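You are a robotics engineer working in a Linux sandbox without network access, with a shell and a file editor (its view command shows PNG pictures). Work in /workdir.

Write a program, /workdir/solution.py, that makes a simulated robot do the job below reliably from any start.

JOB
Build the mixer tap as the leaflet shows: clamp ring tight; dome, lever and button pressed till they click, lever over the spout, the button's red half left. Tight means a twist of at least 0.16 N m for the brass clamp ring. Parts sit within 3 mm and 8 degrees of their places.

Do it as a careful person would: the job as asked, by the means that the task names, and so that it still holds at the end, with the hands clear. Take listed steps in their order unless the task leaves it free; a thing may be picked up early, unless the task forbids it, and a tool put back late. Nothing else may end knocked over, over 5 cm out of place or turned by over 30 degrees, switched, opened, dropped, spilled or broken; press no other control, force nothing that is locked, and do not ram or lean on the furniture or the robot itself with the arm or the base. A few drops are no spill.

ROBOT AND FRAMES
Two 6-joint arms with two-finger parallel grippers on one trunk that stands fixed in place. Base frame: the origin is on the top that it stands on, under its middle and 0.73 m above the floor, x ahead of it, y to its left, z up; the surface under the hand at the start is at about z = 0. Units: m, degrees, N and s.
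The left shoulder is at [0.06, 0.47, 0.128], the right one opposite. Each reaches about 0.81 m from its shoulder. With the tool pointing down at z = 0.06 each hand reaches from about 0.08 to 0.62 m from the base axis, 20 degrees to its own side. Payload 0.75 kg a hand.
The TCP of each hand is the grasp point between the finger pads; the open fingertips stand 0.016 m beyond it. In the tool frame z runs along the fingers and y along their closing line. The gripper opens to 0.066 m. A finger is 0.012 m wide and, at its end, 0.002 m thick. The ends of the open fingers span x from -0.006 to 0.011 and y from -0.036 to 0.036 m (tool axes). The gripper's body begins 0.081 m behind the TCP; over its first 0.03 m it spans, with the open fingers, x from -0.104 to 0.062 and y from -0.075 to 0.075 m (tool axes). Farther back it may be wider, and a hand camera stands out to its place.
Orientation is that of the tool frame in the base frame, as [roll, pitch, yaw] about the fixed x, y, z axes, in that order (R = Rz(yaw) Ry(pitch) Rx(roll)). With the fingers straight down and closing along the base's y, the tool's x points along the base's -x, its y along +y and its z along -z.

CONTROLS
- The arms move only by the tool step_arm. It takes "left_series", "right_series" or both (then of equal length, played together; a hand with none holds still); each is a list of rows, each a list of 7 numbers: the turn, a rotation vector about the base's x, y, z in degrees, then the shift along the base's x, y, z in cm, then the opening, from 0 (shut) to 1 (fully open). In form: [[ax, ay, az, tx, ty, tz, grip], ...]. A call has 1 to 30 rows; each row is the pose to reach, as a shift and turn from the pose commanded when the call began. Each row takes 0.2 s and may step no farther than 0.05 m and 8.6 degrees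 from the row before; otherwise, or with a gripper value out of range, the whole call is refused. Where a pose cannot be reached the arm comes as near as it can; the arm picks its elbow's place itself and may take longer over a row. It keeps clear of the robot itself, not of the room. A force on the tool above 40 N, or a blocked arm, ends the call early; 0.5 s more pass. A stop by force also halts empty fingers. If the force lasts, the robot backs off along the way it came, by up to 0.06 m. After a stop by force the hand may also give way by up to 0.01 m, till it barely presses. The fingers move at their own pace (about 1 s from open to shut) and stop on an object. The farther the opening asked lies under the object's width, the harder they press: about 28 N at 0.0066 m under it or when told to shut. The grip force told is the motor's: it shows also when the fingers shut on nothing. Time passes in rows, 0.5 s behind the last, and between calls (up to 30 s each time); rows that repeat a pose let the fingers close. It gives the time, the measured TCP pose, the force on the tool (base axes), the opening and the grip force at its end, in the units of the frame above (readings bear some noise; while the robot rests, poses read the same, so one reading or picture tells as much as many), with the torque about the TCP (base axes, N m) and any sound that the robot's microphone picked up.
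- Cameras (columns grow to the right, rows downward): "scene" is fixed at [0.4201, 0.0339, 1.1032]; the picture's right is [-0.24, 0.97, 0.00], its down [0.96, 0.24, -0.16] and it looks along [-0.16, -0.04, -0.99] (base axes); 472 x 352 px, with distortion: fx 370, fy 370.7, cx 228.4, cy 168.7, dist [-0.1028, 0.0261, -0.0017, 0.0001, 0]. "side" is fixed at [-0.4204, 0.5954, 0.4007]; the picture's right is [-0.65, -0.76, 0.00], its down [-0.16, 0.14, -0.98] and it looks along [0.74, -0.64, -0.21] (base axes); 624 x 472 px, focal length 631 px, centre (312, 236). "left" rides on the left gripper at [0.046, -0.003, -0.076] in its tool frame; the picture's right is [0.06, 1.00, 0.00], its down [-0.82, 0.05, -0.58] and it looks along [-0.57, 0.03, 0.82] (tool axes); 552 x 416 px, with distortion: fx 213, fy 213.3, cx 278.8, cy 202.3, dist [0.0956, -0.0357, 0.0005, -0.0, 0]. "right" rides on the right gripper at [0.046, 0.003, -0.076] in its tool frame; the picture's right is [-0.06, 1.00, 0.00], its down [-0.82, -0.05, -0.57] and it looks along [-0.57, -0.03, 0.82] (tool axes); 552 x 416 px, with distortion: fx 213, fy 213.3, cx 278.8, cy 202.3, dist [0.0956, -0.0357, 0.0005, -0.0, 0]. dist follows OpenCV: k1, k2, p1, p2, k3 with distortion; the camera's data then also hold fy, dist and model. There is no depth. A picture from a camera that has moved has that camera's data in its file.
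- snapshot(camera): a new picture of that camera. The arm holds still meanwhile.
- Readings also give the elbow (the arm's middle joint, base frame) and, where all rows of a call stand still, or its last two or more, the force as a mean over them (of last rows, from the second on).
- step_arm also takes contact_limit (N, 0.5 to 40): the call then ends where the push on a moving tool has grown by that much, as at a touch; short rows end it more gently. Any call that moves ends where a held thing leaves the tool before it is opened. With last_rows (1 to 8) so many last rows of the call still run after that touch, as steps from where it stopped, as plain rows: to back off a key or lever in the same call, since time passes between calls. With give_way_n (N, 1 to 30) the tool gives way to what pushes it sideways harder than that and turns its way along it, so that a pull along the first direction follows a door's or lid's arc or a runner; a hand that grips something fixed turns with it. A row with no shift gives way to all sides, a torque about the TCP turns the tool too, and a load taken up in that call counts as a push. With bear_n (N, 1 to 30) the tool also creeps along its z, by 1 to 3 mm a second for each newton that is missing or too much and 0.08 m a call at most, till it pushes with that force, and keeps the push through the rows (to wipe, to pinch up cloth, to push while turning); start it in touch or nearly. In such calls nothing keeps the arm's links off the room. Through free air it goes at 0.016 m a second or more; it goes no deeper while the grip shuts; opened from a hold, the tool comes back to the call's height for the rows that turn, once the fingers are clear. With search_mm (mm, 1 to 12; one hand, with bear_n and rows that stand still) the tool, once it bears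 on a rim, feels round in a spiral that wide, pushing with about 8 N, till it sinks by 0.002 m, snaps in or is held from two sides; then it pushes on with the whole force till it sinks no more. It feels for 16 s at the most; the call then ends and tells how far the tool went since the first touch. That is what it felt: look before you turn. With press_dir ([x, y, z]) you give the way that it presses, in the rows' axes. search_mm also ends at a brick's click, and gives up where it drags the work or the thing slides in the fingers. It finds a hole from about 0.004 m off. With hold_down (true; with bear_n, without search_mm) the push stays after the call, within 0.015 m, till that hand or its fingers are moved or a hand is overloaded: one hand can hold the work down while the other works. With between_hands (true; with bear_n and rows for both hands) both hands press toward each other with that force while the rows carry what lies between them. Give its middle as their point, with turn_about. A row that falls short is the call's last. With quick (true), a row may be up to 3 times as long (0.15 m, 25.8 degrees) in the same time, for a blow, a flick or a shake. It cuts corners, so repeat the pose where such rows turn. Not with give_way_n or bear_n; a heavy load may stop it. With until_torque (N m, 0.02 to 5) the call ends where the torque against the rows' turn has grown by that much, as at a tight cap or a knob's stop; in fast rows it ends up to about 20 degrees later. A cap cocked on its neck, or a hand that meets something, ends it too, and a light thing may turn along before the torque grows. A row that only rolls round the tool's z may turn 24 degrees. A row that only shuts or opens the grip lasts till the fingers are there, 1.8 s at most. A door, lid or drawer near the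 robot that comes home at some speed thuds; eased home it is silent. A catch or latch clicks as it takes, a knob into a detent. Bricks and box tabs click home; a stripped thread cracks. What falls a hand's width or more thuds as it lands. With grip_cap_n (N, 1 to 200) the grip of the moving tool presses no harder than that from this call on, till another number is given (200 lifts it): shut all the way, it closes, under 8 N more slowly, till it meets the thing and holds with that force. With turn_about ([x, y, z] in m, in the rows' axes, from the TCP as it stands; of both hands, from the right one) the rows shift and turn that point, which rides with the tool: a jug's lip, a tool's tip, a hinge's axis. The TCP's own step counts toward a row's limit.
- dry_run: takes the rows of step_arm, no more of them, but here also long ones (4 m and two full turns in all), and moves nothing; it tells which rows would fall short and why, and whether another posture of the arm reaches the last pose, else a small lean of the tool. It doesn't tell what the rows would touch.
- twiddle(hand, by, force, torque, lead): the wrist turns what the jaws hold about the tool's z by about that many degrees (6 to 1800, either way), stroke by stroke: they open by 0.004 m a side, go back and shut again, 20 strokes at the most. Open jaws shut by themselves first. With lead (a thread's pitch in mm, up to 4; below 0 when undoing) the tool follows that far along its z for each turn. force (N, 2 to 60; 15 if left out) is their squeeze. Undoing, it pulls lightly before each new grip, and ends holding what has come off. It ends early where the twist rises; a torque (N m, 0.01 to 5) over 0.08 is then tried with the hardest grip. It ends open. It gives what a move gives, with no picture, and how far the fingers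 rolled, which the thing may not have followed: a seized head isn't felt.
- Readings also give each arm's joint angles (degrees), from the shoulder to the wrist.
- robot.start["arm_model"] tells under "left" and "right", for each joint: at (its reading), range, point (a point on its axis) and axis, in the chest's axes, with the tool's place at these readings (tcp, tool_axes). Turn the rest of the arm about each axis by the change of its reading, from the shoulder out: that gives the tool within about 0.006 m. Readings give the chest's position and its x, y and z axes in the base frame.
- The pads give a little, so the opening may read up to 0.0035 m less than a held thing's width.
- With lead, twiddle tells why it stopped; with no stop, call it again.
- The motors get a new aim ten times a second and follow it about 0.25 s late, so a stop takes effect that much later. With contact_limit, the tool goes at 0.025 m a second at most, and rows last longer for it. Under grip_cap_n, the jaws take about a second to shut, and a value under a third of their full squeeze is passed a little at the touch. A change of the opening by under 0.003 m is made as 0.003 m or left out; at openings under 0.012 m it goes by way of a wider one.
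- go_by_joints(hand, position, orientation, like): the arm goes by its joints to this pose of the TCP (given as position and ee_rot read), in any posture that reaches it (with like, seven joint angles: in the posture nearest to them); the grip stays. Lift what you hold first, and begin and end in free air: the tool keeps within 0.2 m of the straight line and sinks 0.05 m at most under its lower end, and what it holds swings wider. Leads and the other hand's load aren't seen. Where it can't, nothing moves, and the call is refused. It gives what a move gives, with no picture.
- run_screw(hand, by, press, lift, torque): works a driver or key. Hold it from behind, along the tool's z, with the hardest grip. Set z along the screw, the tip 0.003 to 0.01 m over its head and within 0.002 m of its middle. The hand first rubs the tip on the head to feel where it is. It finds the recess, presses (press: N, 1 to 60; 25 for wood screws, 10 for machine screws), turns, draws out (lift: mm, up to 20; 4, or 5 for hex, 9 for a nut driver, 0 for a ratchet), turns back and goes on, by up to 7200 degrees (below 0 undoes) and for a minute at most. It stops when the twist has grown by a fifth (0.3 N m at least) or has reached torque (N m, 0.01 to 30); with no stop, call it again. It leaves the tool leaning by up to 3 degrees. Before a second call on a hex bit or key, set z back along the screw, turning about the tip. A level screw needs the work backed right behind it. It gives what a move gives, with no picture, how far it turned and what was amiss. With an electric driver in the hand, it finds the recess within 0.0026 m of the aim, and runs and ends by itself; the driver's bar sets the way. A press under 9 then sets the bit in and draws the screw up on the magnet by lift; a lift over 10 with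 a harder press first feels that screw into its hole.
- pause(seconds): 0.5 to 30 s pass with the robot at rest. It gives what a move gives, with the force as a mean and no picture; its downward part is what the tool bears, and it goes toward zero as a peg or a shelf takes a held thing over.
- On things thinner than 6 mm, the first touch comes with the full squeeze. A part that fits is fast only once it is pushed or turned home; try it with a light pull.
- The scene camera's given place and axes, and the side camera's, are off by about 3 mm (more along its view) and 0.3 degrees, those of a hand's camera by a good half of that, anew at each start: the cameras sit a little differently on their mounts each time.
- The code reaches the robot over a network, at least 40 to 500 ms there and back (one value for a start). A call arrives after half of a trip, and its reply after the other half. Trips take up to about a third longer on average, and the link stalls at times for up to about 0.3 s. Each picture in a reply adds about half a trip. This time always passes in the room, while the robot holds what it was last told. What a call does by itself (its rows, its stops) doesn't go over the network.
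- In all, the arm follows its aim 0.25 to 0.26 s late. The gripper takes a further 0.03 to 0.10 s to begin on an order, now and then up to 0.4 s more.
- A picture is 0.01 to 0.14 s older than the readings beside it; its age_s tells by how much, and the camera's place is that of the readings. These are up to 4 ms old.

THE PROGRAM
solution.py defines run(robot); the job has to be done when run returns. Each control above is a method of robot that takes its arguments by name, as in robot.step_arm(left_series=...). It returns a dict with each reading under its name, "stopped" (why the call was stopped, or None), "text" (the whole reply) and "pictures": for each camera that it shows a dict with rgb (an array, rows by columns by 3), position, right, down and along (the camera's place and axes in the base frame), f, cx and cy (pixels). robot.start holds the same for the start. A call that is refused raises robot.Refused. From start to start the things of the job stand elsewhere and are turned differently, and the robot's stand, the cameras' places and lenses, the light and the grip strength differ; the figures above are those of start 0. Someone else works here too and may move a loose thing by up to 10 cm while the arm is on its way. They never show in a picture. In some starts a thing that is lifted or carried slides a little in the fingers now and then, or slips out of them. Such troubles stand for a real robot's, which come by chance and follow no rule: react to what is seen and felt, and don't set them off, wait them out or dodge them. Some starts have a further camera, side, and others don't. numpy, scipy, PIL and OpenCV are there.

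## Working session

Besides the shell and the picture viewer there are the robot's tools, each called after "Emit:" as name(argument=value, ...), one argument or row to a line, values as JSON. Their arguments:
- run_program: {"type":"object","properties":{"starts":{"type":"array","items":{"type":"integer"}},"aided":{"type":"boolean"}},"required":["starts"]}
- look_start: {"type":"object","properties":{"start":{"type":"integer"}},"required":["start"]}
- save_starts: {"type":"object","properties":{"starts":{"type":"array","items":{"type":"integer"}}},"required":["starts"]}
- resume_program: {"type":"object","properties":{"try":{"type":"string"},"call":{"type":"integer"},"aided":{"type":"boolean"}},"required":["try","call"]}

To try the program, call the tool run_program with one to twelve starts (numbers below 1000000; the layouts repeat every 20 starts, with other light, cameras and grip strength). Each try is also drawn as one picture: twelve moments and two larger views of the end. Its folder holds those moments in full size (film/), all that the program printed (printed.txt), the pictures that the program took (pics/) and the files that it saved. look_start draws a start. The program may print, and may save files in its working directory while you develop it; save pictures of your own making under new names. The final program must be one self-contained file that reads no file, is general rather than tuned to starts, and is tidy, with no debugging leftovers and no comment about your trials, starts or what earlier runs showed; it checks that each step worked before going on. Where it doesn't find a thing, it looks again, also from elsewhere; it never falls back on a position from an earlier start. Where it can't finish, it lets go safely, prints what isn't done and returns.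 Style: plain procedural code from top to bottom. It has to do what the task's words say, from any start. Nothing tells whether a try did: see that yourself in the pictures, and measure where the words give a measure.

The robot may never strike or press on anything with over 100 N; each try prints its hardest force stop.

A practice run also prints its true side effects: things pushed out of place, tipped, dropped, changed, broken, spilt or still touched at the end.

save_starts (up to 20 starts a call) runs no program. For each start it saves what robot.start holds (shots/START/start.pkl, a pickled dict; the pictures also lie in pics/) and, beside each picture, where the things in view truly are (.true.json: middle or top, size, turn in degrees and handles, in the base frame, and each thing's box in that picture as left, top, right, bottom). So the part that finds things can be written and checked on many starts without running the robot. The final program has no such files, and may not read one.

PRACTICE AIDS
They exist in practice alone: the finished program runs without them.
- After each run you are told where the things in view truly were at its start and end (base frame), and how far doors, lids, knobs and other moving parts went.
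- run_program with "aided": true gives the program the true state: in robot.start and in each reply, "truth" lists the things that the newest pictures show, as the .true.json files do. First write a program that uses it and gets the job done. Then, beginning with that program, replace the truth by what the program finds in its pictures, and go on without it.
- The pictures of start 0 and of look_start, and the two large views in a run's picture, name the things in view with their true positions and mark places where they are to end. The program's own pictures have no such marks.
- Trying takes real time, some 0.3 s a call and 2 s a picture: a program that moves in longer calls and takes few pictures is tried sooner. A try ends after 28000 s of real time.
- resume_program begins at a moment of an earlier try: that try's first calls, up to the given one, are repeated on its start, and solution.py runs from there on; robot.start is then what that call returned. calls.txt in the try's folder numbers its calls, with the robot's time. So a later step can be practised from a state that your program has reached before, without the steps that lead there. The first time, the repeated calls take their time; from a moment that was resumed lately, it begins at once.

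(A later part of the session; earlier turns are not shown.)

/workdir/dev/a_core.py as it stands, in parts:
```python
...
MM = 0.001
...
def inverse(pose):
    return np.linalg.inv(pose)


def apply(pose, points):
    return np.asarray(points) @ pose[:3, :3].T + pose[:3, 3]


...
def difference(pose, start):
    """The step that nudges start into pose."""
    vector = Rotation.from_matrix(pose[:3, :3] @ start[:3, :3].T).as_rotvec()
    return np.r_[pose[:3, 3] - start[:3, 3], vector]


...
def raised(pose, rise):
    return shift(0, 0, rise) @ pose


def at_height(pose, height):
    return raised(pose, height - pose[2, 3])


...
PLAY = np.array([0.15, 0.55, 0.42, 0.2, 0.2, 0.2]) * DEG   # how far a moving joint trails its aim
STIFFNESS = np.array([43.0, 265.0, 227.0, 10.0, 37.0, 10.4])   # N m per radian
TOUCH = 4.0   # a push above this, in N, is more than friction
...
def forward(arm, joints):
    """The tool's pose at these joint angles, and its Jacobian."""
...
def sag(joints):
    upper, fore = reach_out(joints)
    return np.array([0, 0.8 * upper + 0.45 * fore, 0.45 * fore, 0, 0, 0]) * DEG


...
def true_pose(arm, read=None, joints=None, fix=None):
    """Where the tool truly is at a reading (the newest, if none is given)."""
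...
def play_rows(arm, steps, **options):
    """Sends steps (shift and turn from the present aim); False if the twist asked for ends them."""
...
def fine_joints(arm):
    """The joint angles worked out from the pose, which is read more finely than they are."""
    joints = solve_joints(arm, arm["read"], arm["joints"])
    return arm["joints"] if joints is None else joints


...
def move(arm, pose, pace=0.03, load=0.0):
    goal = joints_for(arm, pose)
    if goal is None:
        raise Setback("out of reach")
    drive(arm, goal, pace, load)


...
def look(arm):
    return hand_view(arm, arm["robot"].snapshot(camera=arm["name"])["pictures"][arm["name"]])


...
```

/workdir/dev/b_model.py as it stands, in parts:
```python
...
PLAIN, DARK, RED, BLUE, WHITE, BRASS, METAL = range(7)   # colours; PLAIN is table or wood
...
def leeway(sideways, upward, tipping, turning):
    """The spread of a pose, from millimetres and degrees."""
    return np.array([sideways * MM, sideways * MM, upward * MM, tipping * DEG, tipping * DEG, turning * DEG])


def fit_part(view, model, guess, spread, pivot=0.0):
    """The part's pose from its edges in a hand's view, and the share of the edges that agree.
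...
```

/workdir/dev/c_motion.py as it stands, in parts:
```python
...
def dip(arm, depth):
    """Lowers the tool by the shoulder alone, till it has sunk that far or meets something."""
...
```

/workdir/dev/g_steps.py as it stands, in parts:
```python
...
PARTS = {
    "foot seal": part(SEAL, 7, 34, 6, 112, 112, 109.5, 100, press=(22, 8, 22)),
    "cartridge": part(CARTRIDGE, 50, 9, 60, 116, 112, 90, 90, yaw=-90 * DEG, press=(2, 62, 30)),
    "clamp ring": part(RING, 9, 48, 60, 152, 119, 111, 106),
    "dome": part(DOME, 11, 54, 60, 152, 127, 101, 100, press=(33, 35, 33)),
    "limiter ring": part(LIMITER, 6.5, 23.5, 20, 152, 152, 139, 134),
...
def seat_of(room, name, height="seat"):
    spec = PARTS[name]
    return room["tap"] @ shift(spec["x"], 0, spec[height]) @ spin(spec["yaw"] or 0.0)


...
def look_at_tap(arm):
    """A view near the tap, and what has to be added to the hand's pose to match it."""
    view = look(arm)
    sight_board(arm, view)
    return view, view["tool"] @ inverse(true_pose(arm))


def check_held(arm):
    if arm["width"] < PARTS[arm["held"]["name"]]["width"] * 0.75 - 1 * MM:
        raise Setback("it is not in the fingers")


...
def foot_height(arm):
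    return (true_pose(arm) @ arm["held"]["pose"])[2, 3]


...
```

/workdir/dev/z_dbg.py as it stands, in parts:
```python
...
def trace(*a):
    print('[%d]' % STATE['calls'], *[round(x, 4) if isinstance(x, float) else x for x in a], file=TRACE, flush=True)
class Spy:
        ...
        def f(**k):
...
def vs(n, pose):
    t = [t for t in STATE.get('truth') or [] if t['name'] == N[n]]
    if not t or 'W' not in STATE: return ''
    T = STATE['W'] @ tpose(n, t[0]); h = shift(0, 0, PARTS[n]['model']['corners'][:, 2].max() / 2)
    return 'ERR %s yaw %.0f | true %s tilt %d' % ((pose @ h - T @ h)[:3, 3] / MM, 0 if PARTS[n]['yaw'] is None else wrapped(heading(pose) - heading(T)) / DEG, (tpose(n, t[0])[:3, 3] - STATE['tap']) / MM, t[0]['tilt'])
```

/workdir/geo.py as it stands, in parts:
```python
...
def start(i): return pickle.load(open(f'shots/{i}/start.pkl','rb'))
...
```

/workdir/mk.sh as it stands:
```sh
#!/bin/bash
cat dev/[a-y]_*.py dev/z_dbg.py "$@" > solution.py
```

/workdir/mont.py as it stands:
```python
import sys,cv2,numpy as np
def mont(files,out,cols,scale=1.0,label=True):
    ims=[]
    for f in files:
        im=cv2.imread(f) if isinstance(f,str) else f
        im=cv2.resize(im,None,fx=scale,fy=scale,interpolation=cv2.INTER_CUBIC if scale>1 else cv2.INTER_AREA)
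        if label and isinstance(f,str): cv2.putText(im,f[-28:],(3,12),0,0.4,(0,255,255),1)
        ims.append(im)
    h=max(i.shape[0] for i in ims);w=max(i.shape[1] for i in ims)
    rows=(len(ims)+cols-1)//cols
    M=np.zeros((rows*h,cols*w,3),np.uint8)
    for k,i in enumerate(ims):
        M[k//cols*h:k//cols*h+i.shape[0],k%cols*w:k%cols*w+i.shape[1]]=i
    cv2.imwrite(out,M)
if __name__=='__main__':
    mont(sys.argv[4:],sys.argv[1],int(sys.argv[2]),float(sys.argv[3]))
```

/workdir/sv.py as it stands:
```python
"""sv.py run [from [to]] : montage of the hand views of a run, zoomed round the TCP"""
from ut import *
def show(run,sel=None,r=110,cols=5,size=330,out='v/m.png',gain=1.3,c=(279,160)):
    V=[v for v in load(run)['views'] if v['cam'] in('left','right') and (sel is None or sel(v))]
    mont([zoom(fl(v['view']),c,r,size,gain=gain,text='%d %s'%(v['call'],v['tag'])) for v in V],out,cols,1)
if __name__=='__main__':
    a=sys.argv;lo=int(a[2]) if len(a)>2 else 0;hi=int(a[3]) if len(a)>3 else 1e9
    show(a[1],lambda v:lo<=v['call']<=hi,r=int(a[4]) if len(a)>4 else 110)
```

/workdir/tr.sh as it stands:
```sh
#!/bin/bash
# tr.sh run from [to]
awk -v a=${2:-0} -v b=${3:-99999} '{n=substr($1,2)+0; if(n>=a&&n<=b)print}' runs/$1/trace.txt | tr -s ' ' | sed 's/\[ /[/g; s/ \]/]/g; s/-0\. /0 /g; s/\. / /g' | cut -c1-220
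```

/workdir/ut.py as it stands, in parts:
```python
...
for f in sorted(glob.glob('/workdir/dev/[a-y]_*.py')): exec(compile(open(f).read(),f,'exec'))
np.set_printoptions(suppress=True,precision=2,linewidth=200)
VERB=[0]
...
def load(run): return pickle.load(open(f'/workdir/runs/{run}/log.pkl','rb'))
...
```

Emit:
run_program(
  starts=[2,0],
  aided=true,
)

```text
start 2: the program ran to its end; ended at 465 s after 410 calls; force stops 0; side effects: none; picture: runs/013_start2/film.png
truly, at the start (base frame, m): rubber foot seal middle [0.091, 0.124, 0.004], turned 138.0 degrees; tap cartridge middle [0.286, 0.096, 0.031], turned -111.0 degrees; red limiter ring middle [0.223, 0.219, 0.005], turned 48.0 degrees; pop-up waste rod middle [0.265, -0.2, 0.049], turned -90.0 degrees; brass clamp ring middle [0.273, 0.329, 0.01], turned -174.0 degrees; chrome dome middle [0.084, -0.167, 0.018], turned 89.0 degrees; tap lever middle [0.228, -0.351, 0.015], turned -117.0 degrees; hot and cold button middle [0.252, -0.274, 0.007], turned 72.0 degrees; mixer tap leaflet middle [0.463, 0.075, 0.133], turned -99.0 degrees
truly, at the end (base frame, m): rubber foot seal middle [0.185, 0.0, 0.095], turned 139.0 degrees; tap cartridge middle [0.196, -0.004, 0.135], turned -91.0 degrees; red limiter ring middle [0.222, 0.219, 0.005], turned 49.0 degrees; pop-up waste rod middle [0.265, -0.2, 0.049], turned -90.0 degrees; brass clamp ring middle [0.233, 0.243, 0.024], turned 121.0 degrees; chrome dome middle [0.192, -0.003, 0.148], turned 74.0 degrees; tap lever middle [0.228, -0.351, 0.015], turned -117.0 degrees; hot and cold button middle [0.252, -0.274, 0.007], turned 72.0 degrees; mixer tap leaflet middle [0.463, 0.075, 0.133], turned -99.0 degrees
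SETBACK cartridge it has moved
SETBACK cartridge stopped in row 4 (left hand): the held thing left the tool; the commanded pose is now the measured one
SETBACK cartridge it does not go in
SETBACK clamp ring stopped in row 4 (left hand): the held thing left the tool; the commanded pose is now the measured one
SETBACK clamp ring stopped in row 4 (left hand): the held thing left the tool; the commanded pose is now the measured one
SETBACK clamp ring it does not go in
SETBACK dome it does not go in
fallen dome

start 0: the program ran to its end; ended at 677 s after 544 calls; force stops 0; side effects: none; picture: runs/013_start0/film.png
truly, at the start (base frame, m): rubber foot seal middle [0.458, -0.016, 0.004], turned 137.0 degrees; tap cartridge middle [0.458, 0.241, 0.031], turned -145.0 degrees; red limiter ring middle [0.373, 0.17, 0.005], turned -56.0 degrees; pop-up waste rod middle [0.415, -0.2, 0.049], turned -90.0 degrees; brass clamp ring middle [0.213, 0.379, 0.01], turned -87.0 degrees; chrome dome middle [0.246, -0.185, 0.018], turned -20.0 degrees; tap lever middle [0.348, -0.364, 0.015], turned -176.0 degrees; hot and cold button middle [0.415, -0.29, 0.007], turned 70.0 degrees; mixer tap leaflet middle [0.612, 0.02, 0.133], turned -87.0 degrees
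truly, at the end (base frame, m): rubber foot seal middle [0.335, 0.0, 0.086], turned 171.0 degrees; tap cartridge middle [0.336, 0.0, 0.121], turned -94.0 degrees; red limiter ring middle [0.334, 0.0, 0.138], turned -73.0 degrees; pop-up waste rod middle [0.385, 0.0, 0.063], turned -124.0 degrees; brass clamp ring middle [0.335, 0.0, 0.116], turned 79.0 degrees; chrome dome middle [0.335, 0.0, 0.118], turned -21.0 degrees; tap lever middle [0.304, -0.001, 0.15], turned -88.0 degrees; hot and cold button middle [0.335, 0.001, 0.168], turned -91.0 degrees; mixer tap leaflet middle [0.612, 0.02, 0.133], turned -87.0 degrees
```

```bash
cd /workdir; ./tr.sh 013_start0 | cut -c1-150; echo;  ./tr.sh 013_start2 0 250| cut -c1-130
```

```text
[32] locate foot seal [0.458, -0.016, 0.004] 137.0 0
[32] plan right 1.4736 lean 18.0 yaws 30.0 60.0
[34] sight 0.7183 ERR [0.4 -1.7 0.] yaw 0 | true [123 -16 0.] tilt 0
[37] sight 0.7071 ERR [0.5 -2.2 0.] yaw 0 | true [123 -16 0.] tilt 0
[49] held 0.3796 [-0.2 0.6 0.2 -0.7 0.6 0.] ERR [-0.2 -0.2 0.5] yaw 0 | true [-5 5 133.5] tilt 2
[54] held 0.4779 [-0.1 0.4 -0.3 0.1 0.2 0.] ERR [0 0.4 0.3] yaw 0 | true [0 -1 116.5] tilt 1
[66] held 0.4891 [-0.2 0 -0.4 0.7 -0.4 -0.] ERR [0.5 0 -0.5] yaw 0 | true [-1 0 110.] tilt 1
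[66] dip 0.1092 2.3
[69] plan right 0.2553 lean 10.0 yaws 60.0 60.0
[89] pressed 0.0967 
[91] seated 0.4173 [0.2 -0.3 -0.8 -0.2 0 0.] ERR [-0.8 -1.3 4.2] yaw 0 | true [1 1 95.] tilt 24
[93] locate cartridge [0.458, 0.241, 0.031] -145.0 0
[93] plan left 1.293 lean 10.0 yaws 35.0 90.0
[95] sight 0.7899 ERR [1.1 -1.3 0.1] yaw 3 | true [122.1 242.2 0.] tilt 0
[97] sight 0.6902 ERR [0.5 -1.3 0.1] yaw 0 | true [122.1 242.2 0.] tilt 0
[111] held 0.5479 [-0.8 -0.7 -1.1 -0.4 1.1 1.1] ERR [-0.1 -0.2 0.5] yaw 1 | true [-1.5 0 136.] tilt 1
[114] held 0.6364 [0.1 -0.1 -0.6 0.1 0 0.7] ERR [0.7 -0.8 -0.] yaw 2 | true [-0.5 1 116.] tilt 1
[128] held 0.6417 [-1.1 -1.1 -0.1 -0.7 1.1 1.8] ERR [-0.4 -0.9 -0.9] yaw 3 | true [0.5 0 109.] tilt 2
[128] dip 0.1086 8.5
[131] held 0.6738 [0.9 0.9 -0.6 0.8 -1 -0.2] ERR [0 -0.5 -1.3] yaw 3 | true [0.5 2.1 117.5] tilt 2
[146] held 0.6398 [0.2 0.5 0.1 0.7 -0.3 -0.1] ERR [0.6 0.1 -1.2] yaw 3 | true [0.5 -1.9 110.5] tilt 2
[146] dip 0.1094 4.4
[149] held 0.6557 [0.1 0.2 0 0.2 0 0.5] ERR [0.1 0.2 -0.6] yaw 3 | true [-0.5 -0.9 116.5] tilt 1
[163] held 0.6889 [-0.2 -0.1 0.1 0.1 0 3.7] ERR [0 0 -0.5] yaw 7 | true [0.5 -0.9 108.5] tilt 2
[163] dip 0.1079 1.8
[176] sunk 0.0888
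[179] seated 0.704 [0.2 0.6 2.1 0.2 -0.2 -1.] ERR [0.6 -0.7 2.1] yaw 5 | true [-0.5 1.2 90.] tilt 1
[181] locate clamp ring [0.213, 0.379, 0.01] -87.0 0
[181] plan left 1.307 lean 10.0 yaws -30.0 135.0
[183] sight 0.9161 ERR [1.9 1.2 -0.2] yaw 0 | true [-122 379 0.] tilt 0
[185] sight 0.843 ERR [1 1.3 -0.2] yaw 0 | true [-122 379 0.] tilt 0
[195] held 0.7748 [0.2 -0.2 0.6 0.6 0.7 -0.] ERR [0.4 0.5 0.1] yaw 0 | true [0 -2 172.5] tilt 1
[197] held 0.7658 [-0.2 0 -0.3 0.1 0.4 0.] ERR [0.2 -0.1 -0.1] yaw 0 | true [0 0 126.] tilt 1
[208] held 0.7477 [0.4 0.3 0.9 0.4 -0.4 0.] ERR [0.2 0.6 1.] yaw 0 | true [0 0 115.5] tilt 1
[208] dip 0.1165 2.1
[217] held 0.7748 [-0.2 -0.1 -0.5 0.2 0.2 0.] ERR [-0.1 0.5 0.4] yaw 0 | true [0 -1 122.] tilt 0
[223] held 0.7477 [0.3 0.3 0.5 0.3 -0.2 -0.] ERR [0.3 0.5 1.] yaw 0 | true [0 -1 116.5] tilt 1
[223] dip 0.1175 5.4
[227] held 0.7928 [-0.2 -0.1 -0.3 0.3 0.1 0.] ERR [0.7 0.3 0.2] yaw 0 | true [-1 0 125.] tilt 0
[238] held 0.7658 [0.2 0.1 0.5 0.3 -0.3 -0.] ERR [0.4 0.6 0.8] yaw 0 | true [1 -1 116.5] tilt 2
[238] dip 0.1174 7.4
[242] held 0.7928 [-0.1 0 -0.4 0.4 0 0.] ERR [0.7 0.2 0.4] yaw 0 | true [0 -1 123.] tilt 1
[252] held 0.7568 [0.2 0.1 0.3 0.4 -0.1 -0.] ERR [0.3 0 0.9] yaw 0 | true [-1 1 113.5] tilt 2
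[252] dip 0.1145 -1.0
[254] sunk 0.1111
[262] stroke 227.4116 [] [-1.4 -0.5 131.7]
[264] ERR [0 0 -4.] yaw 0 | true [0 0 110.] tilt 0
[269] stroke 455.2028 [] [0.1 -0.2 128.1]
[271] ERR [0 0 -3.] yaw 0 | true [0 0 109.] tilt 0
[274] stroke 682.8536 [] [-1.5 -0.6 130.9]
[276] ERR [0 0 -2.] yaw 0 | true [0 0 108.] tilt 0
[280] stroke 909.9649 [] [-1.5 -1.2 129.7]
[282] ERR [0 0 -1.] yaw 0 | true [0 0 107.] tilt 0
[286] >> step_arm stopped in row 23 (left hand): the torque grew by the amount asked; the commanded pose is now the measured one
[294] stroke 1083.3126 [-0.05, 0.29, 0.3, 0.34, 0.31, 0.3, 0.32, 0.52] [-0.7 -1.7 132.3]
[296] ERR [0 0 0.] yaw 0 | true [0 0 106.] tilt 0
[298] seated 0.7391 [0.2 0.3 1.5 -0.3 -0.2 -0.] ERR [0.2 0.4 1.5] yaw 0 | true [0 0 106.] tilt 0
[300] locate dome [0.246, -0.185, 0.018] -20.0 0
[300] plan right 2.2263 lean 10.0 yaws 60.0 60.0
[302] sight 0.5988 ERR [1 -0.2 -0.] yaw 0 | true [-89 -185 0.] tilt 0
[304] sight 0.6139 ERR [1.1 -0.3 -0.1] yaw 0 | true [-89 -185 0.] tilt 0
[317] held 0.6392 [-0.8 -1.2 1.4 0.1 0 -0.] ERR [-0.4 -0.7 1.2] yaw 0 | true [-1 -1 173.5] tilt 1
[323] held 0.535 [-0.1 -0.1 0 -0.2 0.1 0.] ERR [-0.2 -1.5 1.3] yaw 0 | true [1 3 131.] tilt 1
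[333] held 0.6818 [-0.1 -0.1 0 -0.3 0.2 0.] ERR [0.5 -1.3 1.4] yaw 0 | true [0 0 118.5] tilt 2
[333] dip 0.1205 -1.3
[341] sunk 0.1025
[343] plan right 0.464 lean 10.0 yaws 60.0 60.0
[356] >> step_arm heard: snap
[357] pressed 0.1019 snap
[359] seated 0.5212 [0.2 -0.6 0.3 -0.5 0.4 -0.] ERR [0.3 -0.4 0.3] yaw 0 | true [0 0 100.] tilt 0
[362] locate limiter ring [0.373, 0.17, 0.005] -56.0 0
[362] plan left 1.2615 lean 10.0 yaws -45.0 -75.0
[364] sight 0.7931 ERR [0.4 -0.7 0.1] yaw 0 | true [38 170 0.] tilt 0
[367] sight 0.6897 ERR [0.5 -0.5 0.1] yaw 0 | true [38 170 0.] tilt 0
[375] held 0.6792 [0.2 -0.3 -0.1 0 0.1 0.] ERR [0.7 -0.7 -0.7] yaw 0 | true [0 2 175.] tilt 1
[378] held 0.717 [0 -0.1 -0.1 0 -0.2 0.] ERR [0.7 -1.3 -0.6] yaw 0 | true [-1 2 156.] tilt 1
[382] held 0.6509 [0.1 -0.2 -0.2 0.3 0.1 0.] ERR [0.2 -1.3 -0.9] yaw 0 | true [0 0 148.] tilt 1
[382] dip 0.1473 0.5
[384] sunk 0.1348
[387] seated 0.3448 [-0.3 0.6 -0.5 -0.6 -0.3 -0.] ERR [-0.3 -0.4 -0.5] yaw 0 | true [0 1 134.] tilt 0
[389] locate lever [0.348, -0.364, 0.015] -176.0 0
[389] plan right 1.0058 lean 10.0 yaws -26.0 60.0
[391] sight 0.4661 ERR [0.2 -0.9 0.] yaw -2 | true [15.2 -394.9 0.] tilt 0
[393] sight 0.4254 ERR [0.3 -1.1 0.] yaw -2 | true [15.2 -394.9 0.] tilt 0
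[406] held 0.4322 [-0.3 -1 -1.3 0.1 -0.9 10.2] ERR [0.5 0.1 -1.3] yaw -4 | true [-2.9 -0.5 173.] tilt 1
[413] held 0.467 [-0.1 -0.1 0.3 0.1 0.3 0.6] ERR [1 -0.6 -1.7] yaw -3 | true [-1.1 1.2 152.] tilt 1
[422] held 0.4308 [-0.2 -0.3 1.5 -0.3 0.5 1.8] ERR [1 0 -0.9] yaw -2 | true [-1.1 1.2 142.] tilt 2
[422] dip 0.1409 -2.6
[424] sunk 0.1349
[426] plan right 0.8267 lean 18.0 yaws 60.0 60.0
[440] >> step_arm heard: snap
[441] pressed 0.137 snap
[443] seated 0.5046 [0.3 0.1 1.2 0.6 -0.1 -0.3] ERR [0.3 -1.2 1.2] yaw -2 | true [0 1.1 135.] tilt 0
[445] locate button [0.415, -0.29, 0.007] 70.0 0
[445] plan right 2.4086 lean 18.0 yaws -5.0 -165.0
[447] sight 0.5505 ERR [0.6 0.1 -0.] yaw -0 | true [80 -290 0.] tilt 0
[449] sight 0.5556 ERR [0.4 -0.2 0.] yaw -0 | true [80 -290 0.] tilt 0
[456] held 0.785 [-0.2 -0.2 1.3 0 0 0.1] ERR [0 -1.1 -0.2] yaw -1 | true [-2 1 191.] tilt 1
[459] held 0.8333 [0 0.1 0.7 0 0.2 0.] ERR [0 -0.8 0.6] yaw -0 | true [-1 1 170.5] tilt 1
[474] held 0.8241 [0.4 0.1 0.6 0.2 -0.5 0.] ERR [0 -0.8 1.2] yaw 0 | true [0 1 162.] tilt 2
[474] dip 0.1629 3.3
[477] plan right 0.8267 lean 18.0 yaws 60.0 60.0
[499] >> step_arm heard: pop
[500] >> step_arm heard: snap
[501] pressed 0.1618 popsnap
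[503] seated 0.7525 [0.2 0.2 1.2 -0.5 0.1 -0.6] ERR [0.2 -0.7 0.2] yaw 0 | true [0 1 161.] tilt 0
[505] locate waste rod [0.415, -0.2, 0.049] -90.0 0
[505] plan right 4.9066 lean 18.0 yaws 30.0 -0.0
[507] sight 0.4444 ERR [0 0.4 0.] yaw 0 | true [80 -200 4.] tilt 0
[510] sight 0.5 ERR [-0.6 0.1 -0.] yaw 0 | true [80 -200 4.] tilt 0
[521] held 0.52 [2.5 -0.4 -0.4 -0.1 -1.7 -0.] ERR [1 -0.7 3.4] yaw 0 | true [49 1 81.5] tilt 2
[524] held 0.37 [-0.8 -5.2 0.1 -3.2 0.4 0.] ERR [0.6 -3.7 3.4] yaw 0 | true [50 1 61.] tilt 1
[539] held 0.23 [0 0.7 -0.3 0.2 -0.1 0.] ERR [0.6 -1.2 3.5] yaw 0 | true [50 1 49.5] tilt 2
[539] dip 0.0533 -1.3
[541] sunk 0.0393
[544] seated 0.42 [0 0.5 -0.2 0.4 0.1 0.] ERR [0 0.2 -0.2] yaw 0 | true [50 0 18.] tilt 0

[32] locate foot seal [0.091, 0.124, 0.004] 138.0 0
[32] plan left 0.8444 lean 0.0 yaws -75.0 -75.0
[34] sight 0.7746 ERR [-0.2 1.5 0.1] yaw 0 | true [-94 124 0.] tilt 0
[37] sight 0.7535 ERR [-0.2 1.4 0.2] yaw 0 | true [-94 124 0.] tilt 0
[51] held 0.4468 [-0.1 0.2 -2.4 0 -0.1 0.] ERR [-0.1 -0.4 -0.5] yaw 0 | true [1 0 131.5] tilt 0
[57] held 0.5571 [0.4 -0.1 -0.8 0.1 0 0.] ERR [0.6 -0.5 -1.] yaw 0 | true [0 -1 117.5] tilt 1
[69] held 0.45 [-0.3 -0.4 0.4 -0.6 0 0.] ERR [-0.3 -0.3 -1.1] yaw 0 | true [0 0 109.5] tilt 2
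[69] dip 0.1079 2.3
[72] plan left 0.0001 lean 0.0 yaws -75.0 -75.0
[87] pressed 0.0958 
[89] seated 0.4769 [-0.2 0.1 4.1 0 0 -0.] ERR [-0.3 -1.9 12.1] yaw 0 | true [0 2 92.] tilt 35
[91] locate cartridge [0.286, 0.096, 0.031] -111.0 0
[91] plan left 0.4239 lean 0.0 yaws -111.0 -90.0
[93] sight 0.7576 ERR [-1 0.3 0.1] yaw 2 | true [128.6 138.5 0.] tilt 0
[93] SETBACK cartridge it has moved
[99] locate cartridge [0.315, 0.138, 0.031] -110.0 0
[99] plan left 0.4291 lean 0.0 yaws -110.0 -90.0
[101] sight 0.7036 ERR [-1.1 0.3 0.1] yaw -1 | true [128.6 138.5 0.] tilt 0
[104] sight 0.7247 ERR [-1 0.3 0.1] yaw -0 | true [128.6 138.5 0.] tilt 0
[114] >> step_arm stopped in row 4 (left hand): the held thing left the tool; the commanded pose is now the measured one
[114] SETBACK cartridge stopped in row 4 (left hand): the held thing left the tool; the commanded pose is now the measured one
[120] locate cartridge [0.292, 0.145, 0.031] -111.0 0
[120] plan left 0.4281 lean 0.0 yaws -111.0 -90.0
[122] sight 0.7309 ERR [-0.6 0.3 0.1] yaw -1 | true [105.6 145.5 0.] tilt 0
[126] sight 0.7355 ERR [-0.7 0.4 0.1] yaw -2 | true [105.6 145.5 0.] tilt 0
[136] held 0.6979 [-0.1 -0.9 0.8 -0.3 0.2 -1.6] ERR [0.3 0.1 1.8] yaw -1 | true [-3.5 -4 139.5] tilt 1
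[139] held 0.648 [0.1 0.3 0 0.6 -0.1 0.2] ERR [0.4 -0.1 1.8] yaw -1 | true [-0.5 1 117.5] tilt 1
[144] held 0.7083 [-0.2 0.2 0.2 0.1 0.4 -0.6] ERR [0.2 0.7 2.2] yaw -2 | true [0.5 -3 111.5] tilt 1
[144] dip 0.1132 5.4
[147] held 0.6667 [0 0 -0.1 0.1 0 -0.] ERR [-0.5 0.5 1.8] yaw -2 | true [1.5 -1.1 114.5] tilt 1
[161] held 0.699 [0.2 0 -0.2 0.1 -0.4 0.3] ERR [0.1 0.1 1.6] yaw -2 | true [-0.5 -1.1 110.] tilt 2
[161] dip 0.1114 8.1
[164] held 0.7113 [-0.2 -0.1 0.1 -0.2 0.3 -0.1] ERR [-0.1 0.4 2.] yaw -1 | true [0.5 -2 114.5] tilt 1
[173] held 0.6754 [-0.1 0.2 0 0.3 0.3 -1.6] ERR [0.4 -0.1 1.9] yaw -4 | true [0.5 -0.1 108.] tilt 2
[173] dip 0.1094 5.7
[181] held 0.6702 [-0.1 -0.1 0 -0.1 0.2 1.] ERR [0 0.4 1.6] yaw -2 | true [1.5 -1.1 116.5] tilt 1
[189] held 0.6387 [0.1 0.2 0 0.2 -0.2 -0.3] ERR [0.2 0.2 1.6] yaw -3 | true [0.5 -1.1 108.] tilt 2
[189] dip 0.1093 5.6
[192] held 0.6753 [0.1 -0.1 -0.1 0 -0.3 0.6] ERR [0.4 0.3 1.8] yaw -2 | true [-1.5 -0.1 116.5] tilt 2
[203] held 0.6963 [-0.2 0.2 0 0.2 0.3 -0.5] ERR [0.2 -0.1 1.7] yaw -2 | true [0.5 -0.1 108.] tilt 2
[203] dip 0.109 4.2
[207] held 0.6283 [-0.1 -0.2 -0.2 -0.2 0.2 0.3] ERR [-0.2 0.8 1.5] yaw -2 | true [1.5 -0.1 115.5] tilt 1
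[219] held 0.6963 [0.1 0.2 -0.1 0.3 -0.3 -1.3] ERR [0 0.5 1.5] yaw -3 | true [0.5 -1.1 108.] tilt 2
[219] dip 0.1088 4.5
[226] held 0.7031 [-0.1 0.8 0.2 0.7 0.1 1.3] ERR [0.2 -0.3 1.4] yaw -3 | true [0.5 -1.1 116.] tilt 2
[235] held 0.7083 [-0.1 0.3 0.1 0.4 0.2 -0.3] ERR [0.2 0.2 1.6] yaw -2 | true [0.5 -1.1 107.5] tilt 3
[235] dip 0.1089 7.0
[240] held 0.6875 [-0.2 -0.1 0.1 -0.2 0.2 0.4] ERR [0 -0.1 1.5] yaw -2 | true [2.5 -0.1 117.5] tilt 1
[248] held 0.7005 [0.5 0 -0.2 0 -0.8 0.] ERR [0.1 0.3 1.5] yaw -2 | true [-0.5 -2.1 111.] tilt 3
[248] dip 0.1119 4.8
```

```bash
cd /workdir && cat > lg.py <<'EOF'
from ut import *
a=sys.argv;L=load(a[1])['log']
for l in L:
    if not int(a[2])<=l[0]<=int(a[3]): continue
    if l[1]=='snapshot': print(l[0],'snap');continue
    h='left' if 'left_series' in l[2] else 'right';r=l[3];rows=np.array(l[2].get(h+'_series',[[0]*7]))
    print(l[0],h[0],r['time_s'],len(rows),'d',rows[-1,3:6]*10,'rz %.0f'%rows[-1,2],'p',np.array(r[h+'_position'])*1000,'F',r[h+'_contact_force'],'w',r[h+'_width'],r[h+'_grip_force'],r.get('heard',''))
EOF
sed -i 's/precision=2/precision=1/' ut.py; python3 lg.py 013_start0 76 90 | tr -s ' '; python3 lg.py 013_start0 492 502| tr -s ' '; python3 lg.py 013_start2 111 114| tr -s ' '; grep -e '>>' -e locate runs/013_start2/trace.txt | cut -c1-100
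```

```text
76 r 102.2 1 d [-1.7 1. 0. ] rz -0 p [338.2 -5.1 133.8] F [-0.1, -1.0, 1.8] w 0.0223 0.0 
77 r 103.3 2 d [ 0. 0.1 -3.4] rz -0 p [338.1 -4.8 133.5] F [0.5, -0.1, 3.7] w 0.0223 0.2 
78 r 104.3 2 d [ 0. 0. -2.] rz -0 p [338.1 -4.8 133.5] F [-1.4, -2.4, 4.9] w 0.0223 0.4 
79 r 105.5 3 d [ 1. -1.3 5.1] rz -0 p [338.1 -4.5 130.7] F [1.1, 3.6, 7.5] w 0.0223 0.0 
80 r 106.6 2 d [ 1.3 -0.7 -2.7] rz -0 p [338. -4.7 130.3] F [2.0, 1.4, 6.4] w 0.0223 0.1 
81 r 108.8 8 d [ -1.8 -0.2 -14.7] rz 1 p [337.9 -5.4 128.3] F [-0.5, -1.4, 12.1] w 0.0223 0.1 
82 r 110.0 2 d [ 2.4 1. -1.2] rz -0 p [338.1 -5.3 123.4] F [-5.0, -8.0, 10.3] w 0.0223 0.1 
83 r 111.1 2 d [-1.6 -2.7 0.6] rz -0 p [338.1 -5.7 120.4] F [0.2, 1.3, 11.3] w 0.0223 0.1 
84 r 112.1 2 d [-1.3 0.8 -3. ] rz 0 p [338. -5.9 120.3] F [-0.2, 0.8, 12.4] w 0.0221 0.0 
85 r 114.5 8 d [ -1.9 -0.7 -14.3] rz -0 p [338.2 -6. 120.1] F [-1.2, -2.3, 18.0] w 0.0221 0.0 
86 r 115.3 1 d [0.4 0.6 0.4] rz 0 p [338.2 -6. 120.1] F [-2.2, -5.0, 17.3] w 0.0221 0.1 
87 r 116.5 3 d [ 1.2 -0.7 -3.8] rz 0 p [338.3 -5.9 120.1] F [-3.2, -6.1, 20.0] w 0.0221 0.2 
88 r 118.2 5 d [-3.6 -3.5 -8.5] rz -0 p [338.4 -6.3 118.9] F [-1.9, -4.0, 23.7] w 0.0214 0.1 
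89 r 119.5 3 d [ 7.1 6.4 36.8] rz -0 p [338.3 -6.1 118.8] F [-1.5, -1.7, 6.0] w 0.0214 0.0 
90 r 120.9 4 d [-2.5 1.7 42. ] rz 1 p [337. -4.7 148.2] F [-0.5, -0.4, -1.2] w 0.0223 0.0 
492 r 620.5 2 d [ 0.1 0.2 -2. ] rz -0 p [339.1 -4.3 190. ] F [-1.4, -1.8, 3.3] w 0.0032 0.1 
493 r 621.5 2 d [ 0.1 0.2 -2. ] rz -0 p [339.2 -4.3 189.8] F [-2.3, -5.3, 3.2] w 0.0032 0.0 
494 r 622.6 2 d [ 0.1 0.2 -2. ] rz 0 p [339.3 -4.2 189.7] F [-3.6, -5.9, 5.6] w 0.0032 0.0 
495 r 624.0 4 d [-1.8 -5.7 1.1] rz -0 p [338.6 -6.1 189.2] F [1.7, 4.4, 10.0] w 0.0032 0.0 
496 r 626.2 8 d [ -1.2 0.8 -15.1] rz -0 p [338.7 -6. 188.9] F [-1.0, -2.1, 15.1] w 0.0032 0.0 
497 r 627.1 1 d [-1. 0.9 0.2] rz 0 p [338.7 -5.8 188.9] F [-1.4, -3.4, 15.4] w 0.0032 0.1 
498 r 628.3 3 d [-0.6 -3.8 1.2] rz -0 p [338.5 -6.3 189. ] F [3.2, 5.9, 17.0] w 0.0032 0.1 
499 r 630.6 8 d [ -0.1 -0.3 -14.5] rz 0 p [338.6 -6.4 188.9] F [0.8, 1.5, 21.3] w 0.0032 0.1 pop
500 r 631.4 1 d [-1. 0.9 0.4] rz 0 p [338.5 -6.4 188.9] F [0.2, 1.6, 20.0] w 0.0032 0.1 snap
501 r 632.6 3 d [ 4.8 3.4 31.5] rz -0 p [338.4 -6.1 189.1] F [0.1, -0.2, 8.7] w 0.0032 0.1 
502 r 633.7 2 d [-0.7 1.4 20.4] rz -0 p [337.3 -7.9 205.5] F [-3.2, -3.7, -1.6] w 0.0032 0.1 
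111 l 156.3 1 d [-0.4 -1.9 0. ] rz -0 p [313.5 138.5 62.4] F [2.4, -2.7, -0.5] w 0.0289 0.0 
112 l 157.8 2 d [0. 0. 0.] rz 0 p [314.2 137.5 62.5] F [1.7, -2.5, 0.5] w 0.0079 30.0 
113 l 159.4 4 d [-0.2 -0. 47. ] rz -0 p [312.6 138.9 103.7] F [0.7, -0.2, -2.7] w 0.0079 30.1 
114 l 160.9 4 d [-3. 3.6 93.9] rz -0 p [311.7 140.3 184.6] F [-0.1, -0.7, -2.8] w 0.0 23.3 
[32] locate foot seal [0.091, 0.124, 0.004] 138.0 0
[91] locate cartridge [0.286, 0.096, 0.031] -111.0 0
[99] locate cartridge [0.315, 0.138, 0.031] -110.0 0
[114]    >> step_arm  stopped in row 4 (left hand): the held thing left the tool; the commanded pose
[120] locate cartridge [0.292, 0.145, 0.031] -111.0 0
[296] locate clamp ring [0.273, 0.329, 0.01] -174.0 0
[305]    >> step_arm  stopped in row 4 (left hand): the held thing left the tool; the commanded pose
[311] locate clamp ring [0.269, 0.33, 0.01] -173.0 0
[323]    >> step_arm  stopped in row 4 (left hand): the held thing left the tool; the commanded pose
[329] locate clamp ring [0.279, 0.315, 0.01] -175.0 0
[369] locate dome [0.084, -0.167, 0.018] 89.0 0
[379]    >> step_arm  heard: thud
[410] locate dome [0.192, -0.003, 0.148] 74.0 13
```

```bash
cd /workdir && python3 lg.py 013_start2 301 305 | tr -s ' '; python3 lg.py 013_start2 319 323| tr -s ' '; ./tr.sh 013_start2 296 345 | cut -c1-120; python3 sv.py 013_start2 298 345 100
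```

```text
301 l 357.6 2 d [ 0.1 -0.1 -14.3] rz 0 p [275.8 330.1 32.8] F [0.5, -1.1, 1.4] w 0.066 0.0 
302 l 358.8 2 d [ -0.9 -1. -10.9] rz -0 p [274.6 329.1 22.6] F [0.1, -0.5, 1.1] w 0.066 0.1 
303 l 359.8 1 d [ 1.2 0.6 -0. ] rz 0 p [275.1 329.5 21.7] F [0.8, 0.1, 1.1] w 0.066 0.1 
304 l 361.3 2 d [0. 0. 0.] rz 0 p [275.6 329.3 21.5] F [-0.4, 0.4, 2.9] w 0.0474 30.3 
305 l 363.1 4 d [ 3.2 -2.4 53.1] rz -0 p [275.2 329.3 66.8] F [-0.1, 0.4, -2.6] w 0.0 22.7 
319 l 378.3 1 d [-1.1 0.7 0. ] rz -0 p [272.6 329.9 22. ] F [2.8, -2.0, 0.2] w 0.066 0.0 
320 l 379.2 1 d [-0.5 0.3 0. ] rz -0 p [272.2 330.4 22.3] F [0.9, -0.5, -0.9] w 0.066 0.1 
321 l 380.9 2 d [0. 0. 0.] rz 0 p [272.4 330.6 22.4] F [2.3, -0.6, -0.1] w 0.0474 29.8 
322 l 382.4 4 d [ 1.5 -2.4 48. ] rz -0 p [270.7 330. 67.4] F [0.7, 0.4, -3.0] w 0.0474 29.9 
323 l 383.9 15 d [ -88.6 -326.8 127. ] rz -46 p [283.2 266.3 97.6] F [-1.5, 2.3, -1.1] w 0.0053 0.0 
[296] locate clamp ring [0.273, 0.329, 0.01] -174.0 0
[296] plan left 0.4687 lean 0.0 yaws -30.0 -75.0
[298] sight 0.9536 ERR [-1.8 0.2 -0.1] yaw 0 | true [88 329 0.] tilt 0
[300] sight 0.8994 ERR [-2 -0.2 -0.1] yaw 0 | true [88 329 0.] tilt 0
[305] >> step_arm stopped in row 4 (left hand): the held thing left the tool; the commanded pose is now the measured one
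[305] SETBACK clamp ring stopped in row 4 (left hand): the held thing left the tool; the commanded pose is now the measu
[311] locate clamp ring [0.269, 0.33, 0.01] -173.0 0
[311] plan left 0.4687 lean 0.0 yaws -30.0 -75.0
[313] sight 0.9133 ERR [-1.7 0.1 -0.2] yaw 0 | true [84 330 0.] tilt 0
[315] sight 0.8938 ERR [-1.8 -0.1 -0.1] yaw 0 | true [84 330 0.] tilt 0
[323] >> step_arm stopped in row 4 (left hand): the held thing left the tool; the commanded pose is now the measured one
[323] SETBACK clamp ring stopped in row 4 (left hand): the held thing left the tool; the commanded pose is now the measu
[329] locate clamp ring [0.279, 0.315, 0.01] -175.0 0
[329] plan left 0.4689 lean 0.0 yaws -30.0 -75.0
[331] sight 0.9603 ERR [-1.7 -0.2 -0.1] yaw 0 | true [94 315 0.] tilt 0
[333] sight 0.9062 ERR [-1.7 -0.4 -0.] yaw 0 | true [94 315 0.] tilt 0
[342] held 0.7256 [-0.2 0.4 -1.4 -0.4 -0.1 0.] ERR [0.2 -0.5 0.5] yaw 0 | true [-1 0 171.] tilt 0
[344] held 0.3938 [0 0.5 1.1 -1.4 -0.5 -0.] ERR [-0.7 0.9 -0.6] yaw 0 | true [1 -3 142.5] tilt 28
[345] held 0.4873 [0 -0.4 0.4 -2 -0.3 -0.] ERR [-0.7 1 -0.3] yaw 0 | true [1 -3 142.5] tilt 28
[345] dip 0.1419 14.8
```

View /workdir/v/m.png

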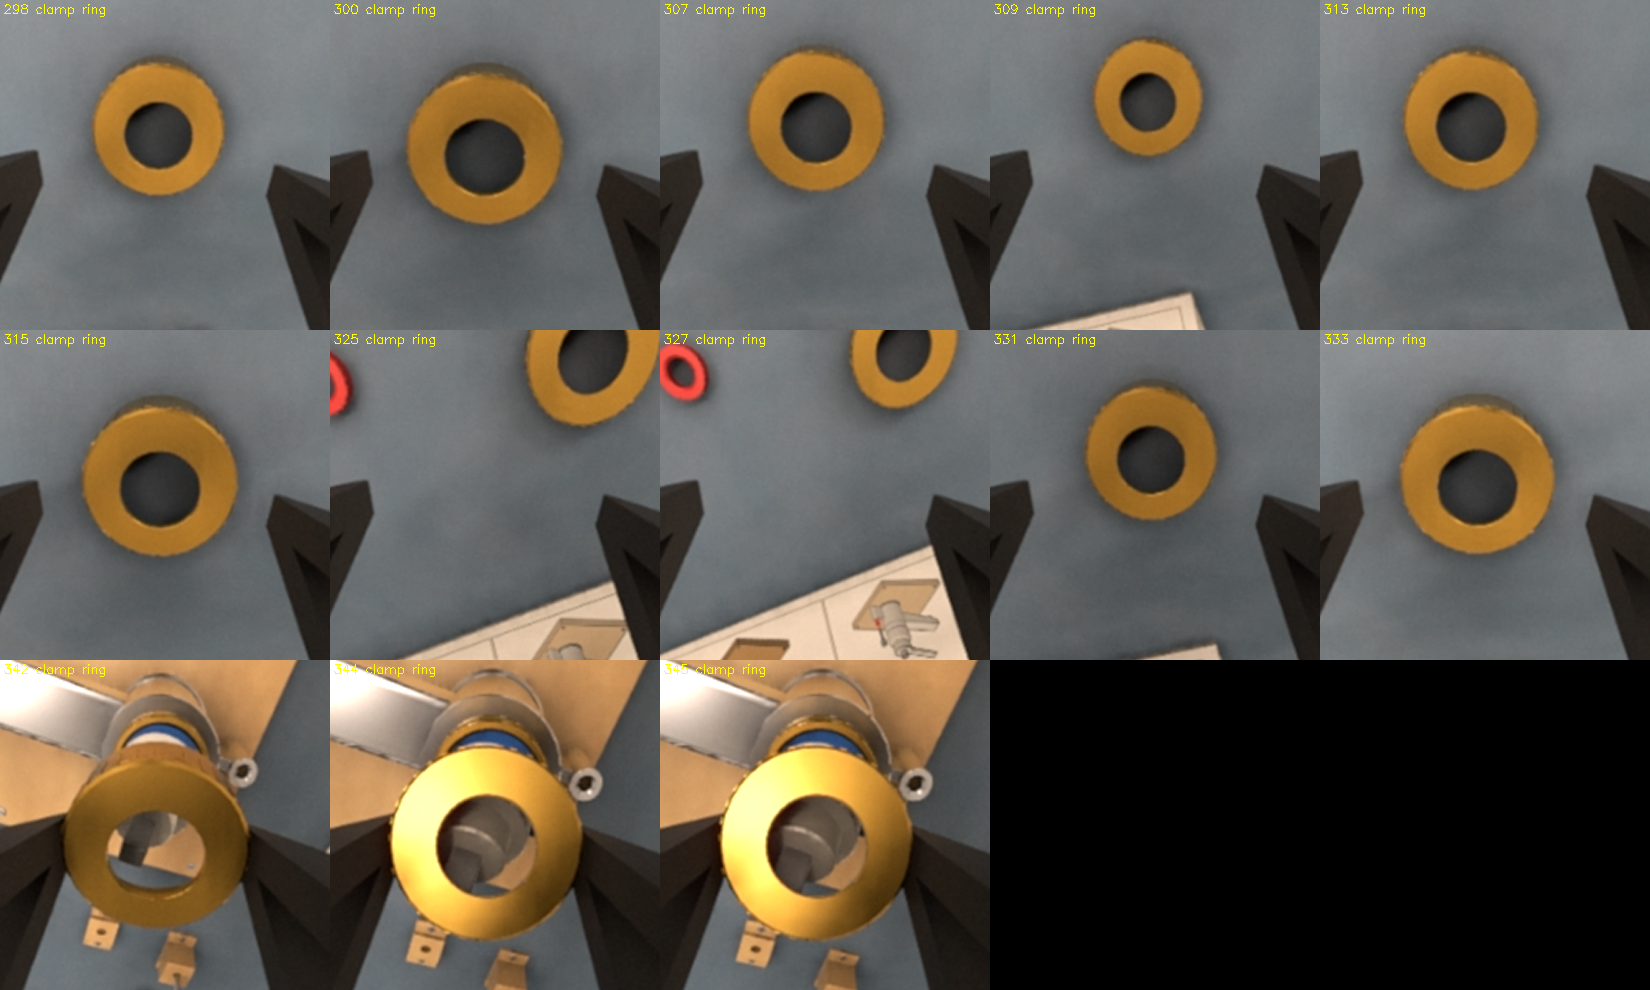

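```bash
cd /workdir && cat > ed.py <<'EOF'
class F:
    def __init__(s,n):
        import glob
        s.p=glob.glob('/workdir/dev/%s*'%n)[0];s.s=open(s.p).read()
    def __enter__(s): return s
    def __exit__(s,t,*a):
        if t is None: open(s.p,'w').write(s.s)
    def rep(s,a,b):
        assert a in s.s,a
        s.s=s.s.replace(a,b)
    def fn(s,name,text=''):
        import re
        m=re.search(r'^def %s\(.*?(?=^\S|\Z)'%name,s.s,re.S|re.M);assert m,name
        m2=re.search(r'^def %s\([^\n]*\n.*?(?=^\S|\Z)'%name,s.s,re.S|re.M)
        end='\n\n\n' if m2.end()<len(s.s) else '\n'
        s.s=s.s[:m2.start()]+(text.strip('\n')+end if text else '')+s.s[m2.end():]
EOF
python3 - <<'EOF'
from ed import F
with F('a_') as f:
    f.rep('''    beyond = PLAY * np.sign(goal - before) - load * forward(arm, goal)[1][2] / STIFFNESS
''','''    beyond = -load * forward(arm, goal)[1][2] / STIFFNESS if load else PLAY * np.sign(goal - before)
''')
    f.rep('heard="", ','clicks=0, ')
    f.rep('''    arm["heard"] += str(reply.get("heard") or "")
''','''    heard = str(reply.get("heard") or "")
    arm["clicks"] += heard.count("snap") + heard.count("click") - heard.count("pop")
''')
    f.fn('ease_off','''
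def ease_off(arm):
    """Aims the joints at where they are, so that the hand presses on nothing."""
    for _ in range(3):
        aim = fine_joints(arm) - sag(arm["joints"])
        pose, jacobian = forward(arm, aim)
        step = difference(pose, forward(arm, aim + arm["lag"])[0])
        play_rows(arm, [step / 3, step * 2 / 3, step])
        if arm["push"] < TOUCH:
            break
        arm["lag"] = -arm["push"] * jacobian[2] / STIFFNESS
    arm["lag"] = np.zeros(6)
''')
with F('c_') as f:
    f.fn('sink','''
def sink(arm, goal, force):
    """Lowers the tool straight to the goal, but only till it pushes with that force or a catch clicks."""
    load, clicks = 0.0, arm["clicks"]
    for _ in range(40):
        height = true_pose(arm)[2, 3]
        if height < goal[2, 3] + 1 * MM or arm["push"] > force or arm["clicks"] > clicks or load > force + 15:
            break
        if load == 0 and arm["push"] > TOUCH:
            load = arm["push"] + 4
        move(arm, at_height(goal, max(goal[2, 3], height - (3 if load else 5) * MM)), 0.002, load)
        if load and true_pose(arm)[2, 3] > height - 1.5 * MM:
            load += 3
    ease_off(arm)
''')
with F('b_') as f:
    f.rep('(17, 0, DARK, 1), (17, 8, DARK, 1)','(16.7, 0, DARK, 1), (16.7, 8, DARK, 1)')
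with F('g_') as f:
    f.rep('112, 112, 109.5, 100, press=(22, 8, 22))','112, 112, 109, 109)')
    f.rep('9, 60, 116, 112, 90, 90','9, 60, 119, 119, 90, 90')
    f.rep('arm["held"] = dict(name=name, pose=held)','arm["held"] = dict(name=name, pose=held, anchor=held)')
    f.rep('''    move(arm, raised(true_pose(arm), rise), 0.015)
''','''    move(arm, raised(true_pose(arm), rise), 0.015)
    sight_held(arm, look(arm))
''')
    f.fn('sight_held','''
def sight_held(arm, view):
    """Finds how the part lies in the fingers now."""
    check_held(arm)
    held = arm["held"]
    spec, guess = PARTS[held["name"]], view["tool"] @ held["anchor"]
    turning = 4 if held["name"] in ("lever", "button") else 0.1
    pose, share = fit_part(view, spec["model"], guess, leeway(0.6, 2, 1.2, turning), spec["pad"])
    trace("held", share, difference(pose, guess) / leeway(1, 1, 1, 1), vs(arm["held"]["name"], pose))
    if share > 0.35:
        held["pose"] = inverse(view["tool"]) @ pose
        if np.any(np.abs(difference(pose, guess)) > leeway(3, 3, 3, 6)):
            held["anchor"] = held["pose"]
''')
    f.rep('''        dip(arm, foot_height(arm) - inside)
''','''        if name == "cartridge":
            sink(arm, at_height(aim, spec["seat"] - 0.004) @ inverse(arm["held"]["pose"]), 28)
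        else:
            dip(arm, foot_height(arm) - inside + 0.5 * MM)
''')
    f.rep('spec["gate"] - 0.005)','spec["gate"] - (0.018 if name == "cartridge" else 0.005))')
    f.rep('''    if inside > spec["release"]:
        firm = name == "cartridge"
        sink(arm, at_height(aim, spec["release"] - 0.003 * firm) @ inverse(arm["held"]["pose"]), 26 if firm else TOUCH)
''','''    if foot_height(arm) > spec["release"] + 0.004:
        sink(arm, at_height(aim, spec["release"]) @ inverse(arm["held"]["pose"]), TOUCH)
''')
    f.rep('arm["heard"])','arm["clicks"])')
    f.rep('one["heard"] = ""','one["clicks"] = 0')
    f.rep('"snap" not in arm["heard"]','arm["clicks"] < 1')
    f.rep('''    if name == "button":
        goal[:2, 3] = apply(room["places"]["lever"], [0, 0, 0.03])[:2]
''','''    if name in GUIDES:
        goal[:2, 3] = apply(room["places"][GUIDES[name][0]], [0, 0, GUIDES[name][1]])[:2]
''')
    f.rep('PAD = np','''# The parts that go on another part: which, and at what height on it.
GUIDES = {"clamp ring": ("cartridge", 0.043), "button": ("lever", 0.03)}
PAD = np''')
    f.fn('sight_seated','''
def sight_seated(room, arm, name):
    """Looks at the part on the tap; gives how far it is from its seat."""
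    spec, seat = PARTS[name], seat_of(room, name)
    view, turning = look_at_tap(arm)[0], 0.1 if spec["yaw"] is None else 4
    pose, share = fit_part(view, spec["model"], seat, leeway(0.7, 3, 1, turning))
    trace("seated", share, difference(pose, seat) / leeway(1, 1, 1, 1), vs(name, pose))
    room["places"][name], share = fit_part(view, spec["model"], seat, leeway(0.7, 0.1, 0.5, turning))
    trace("seated", share, difference(room["places"][name], seat) / leeway(1, 1, 1, 1), vs(name, room["places"][name]))
    return difference(pose, seat)
''')
with F('m1') as f:
    f.rep("for k in range(3):","for k in range(5):")
    f.rep("print('SETBACK',name,e)","print('SETBACK',name,str(e)[:50])\n                if 'go in' in str(e): return")
EOF
./mk.sh dev/m1.py
```

```text
(no output)
```

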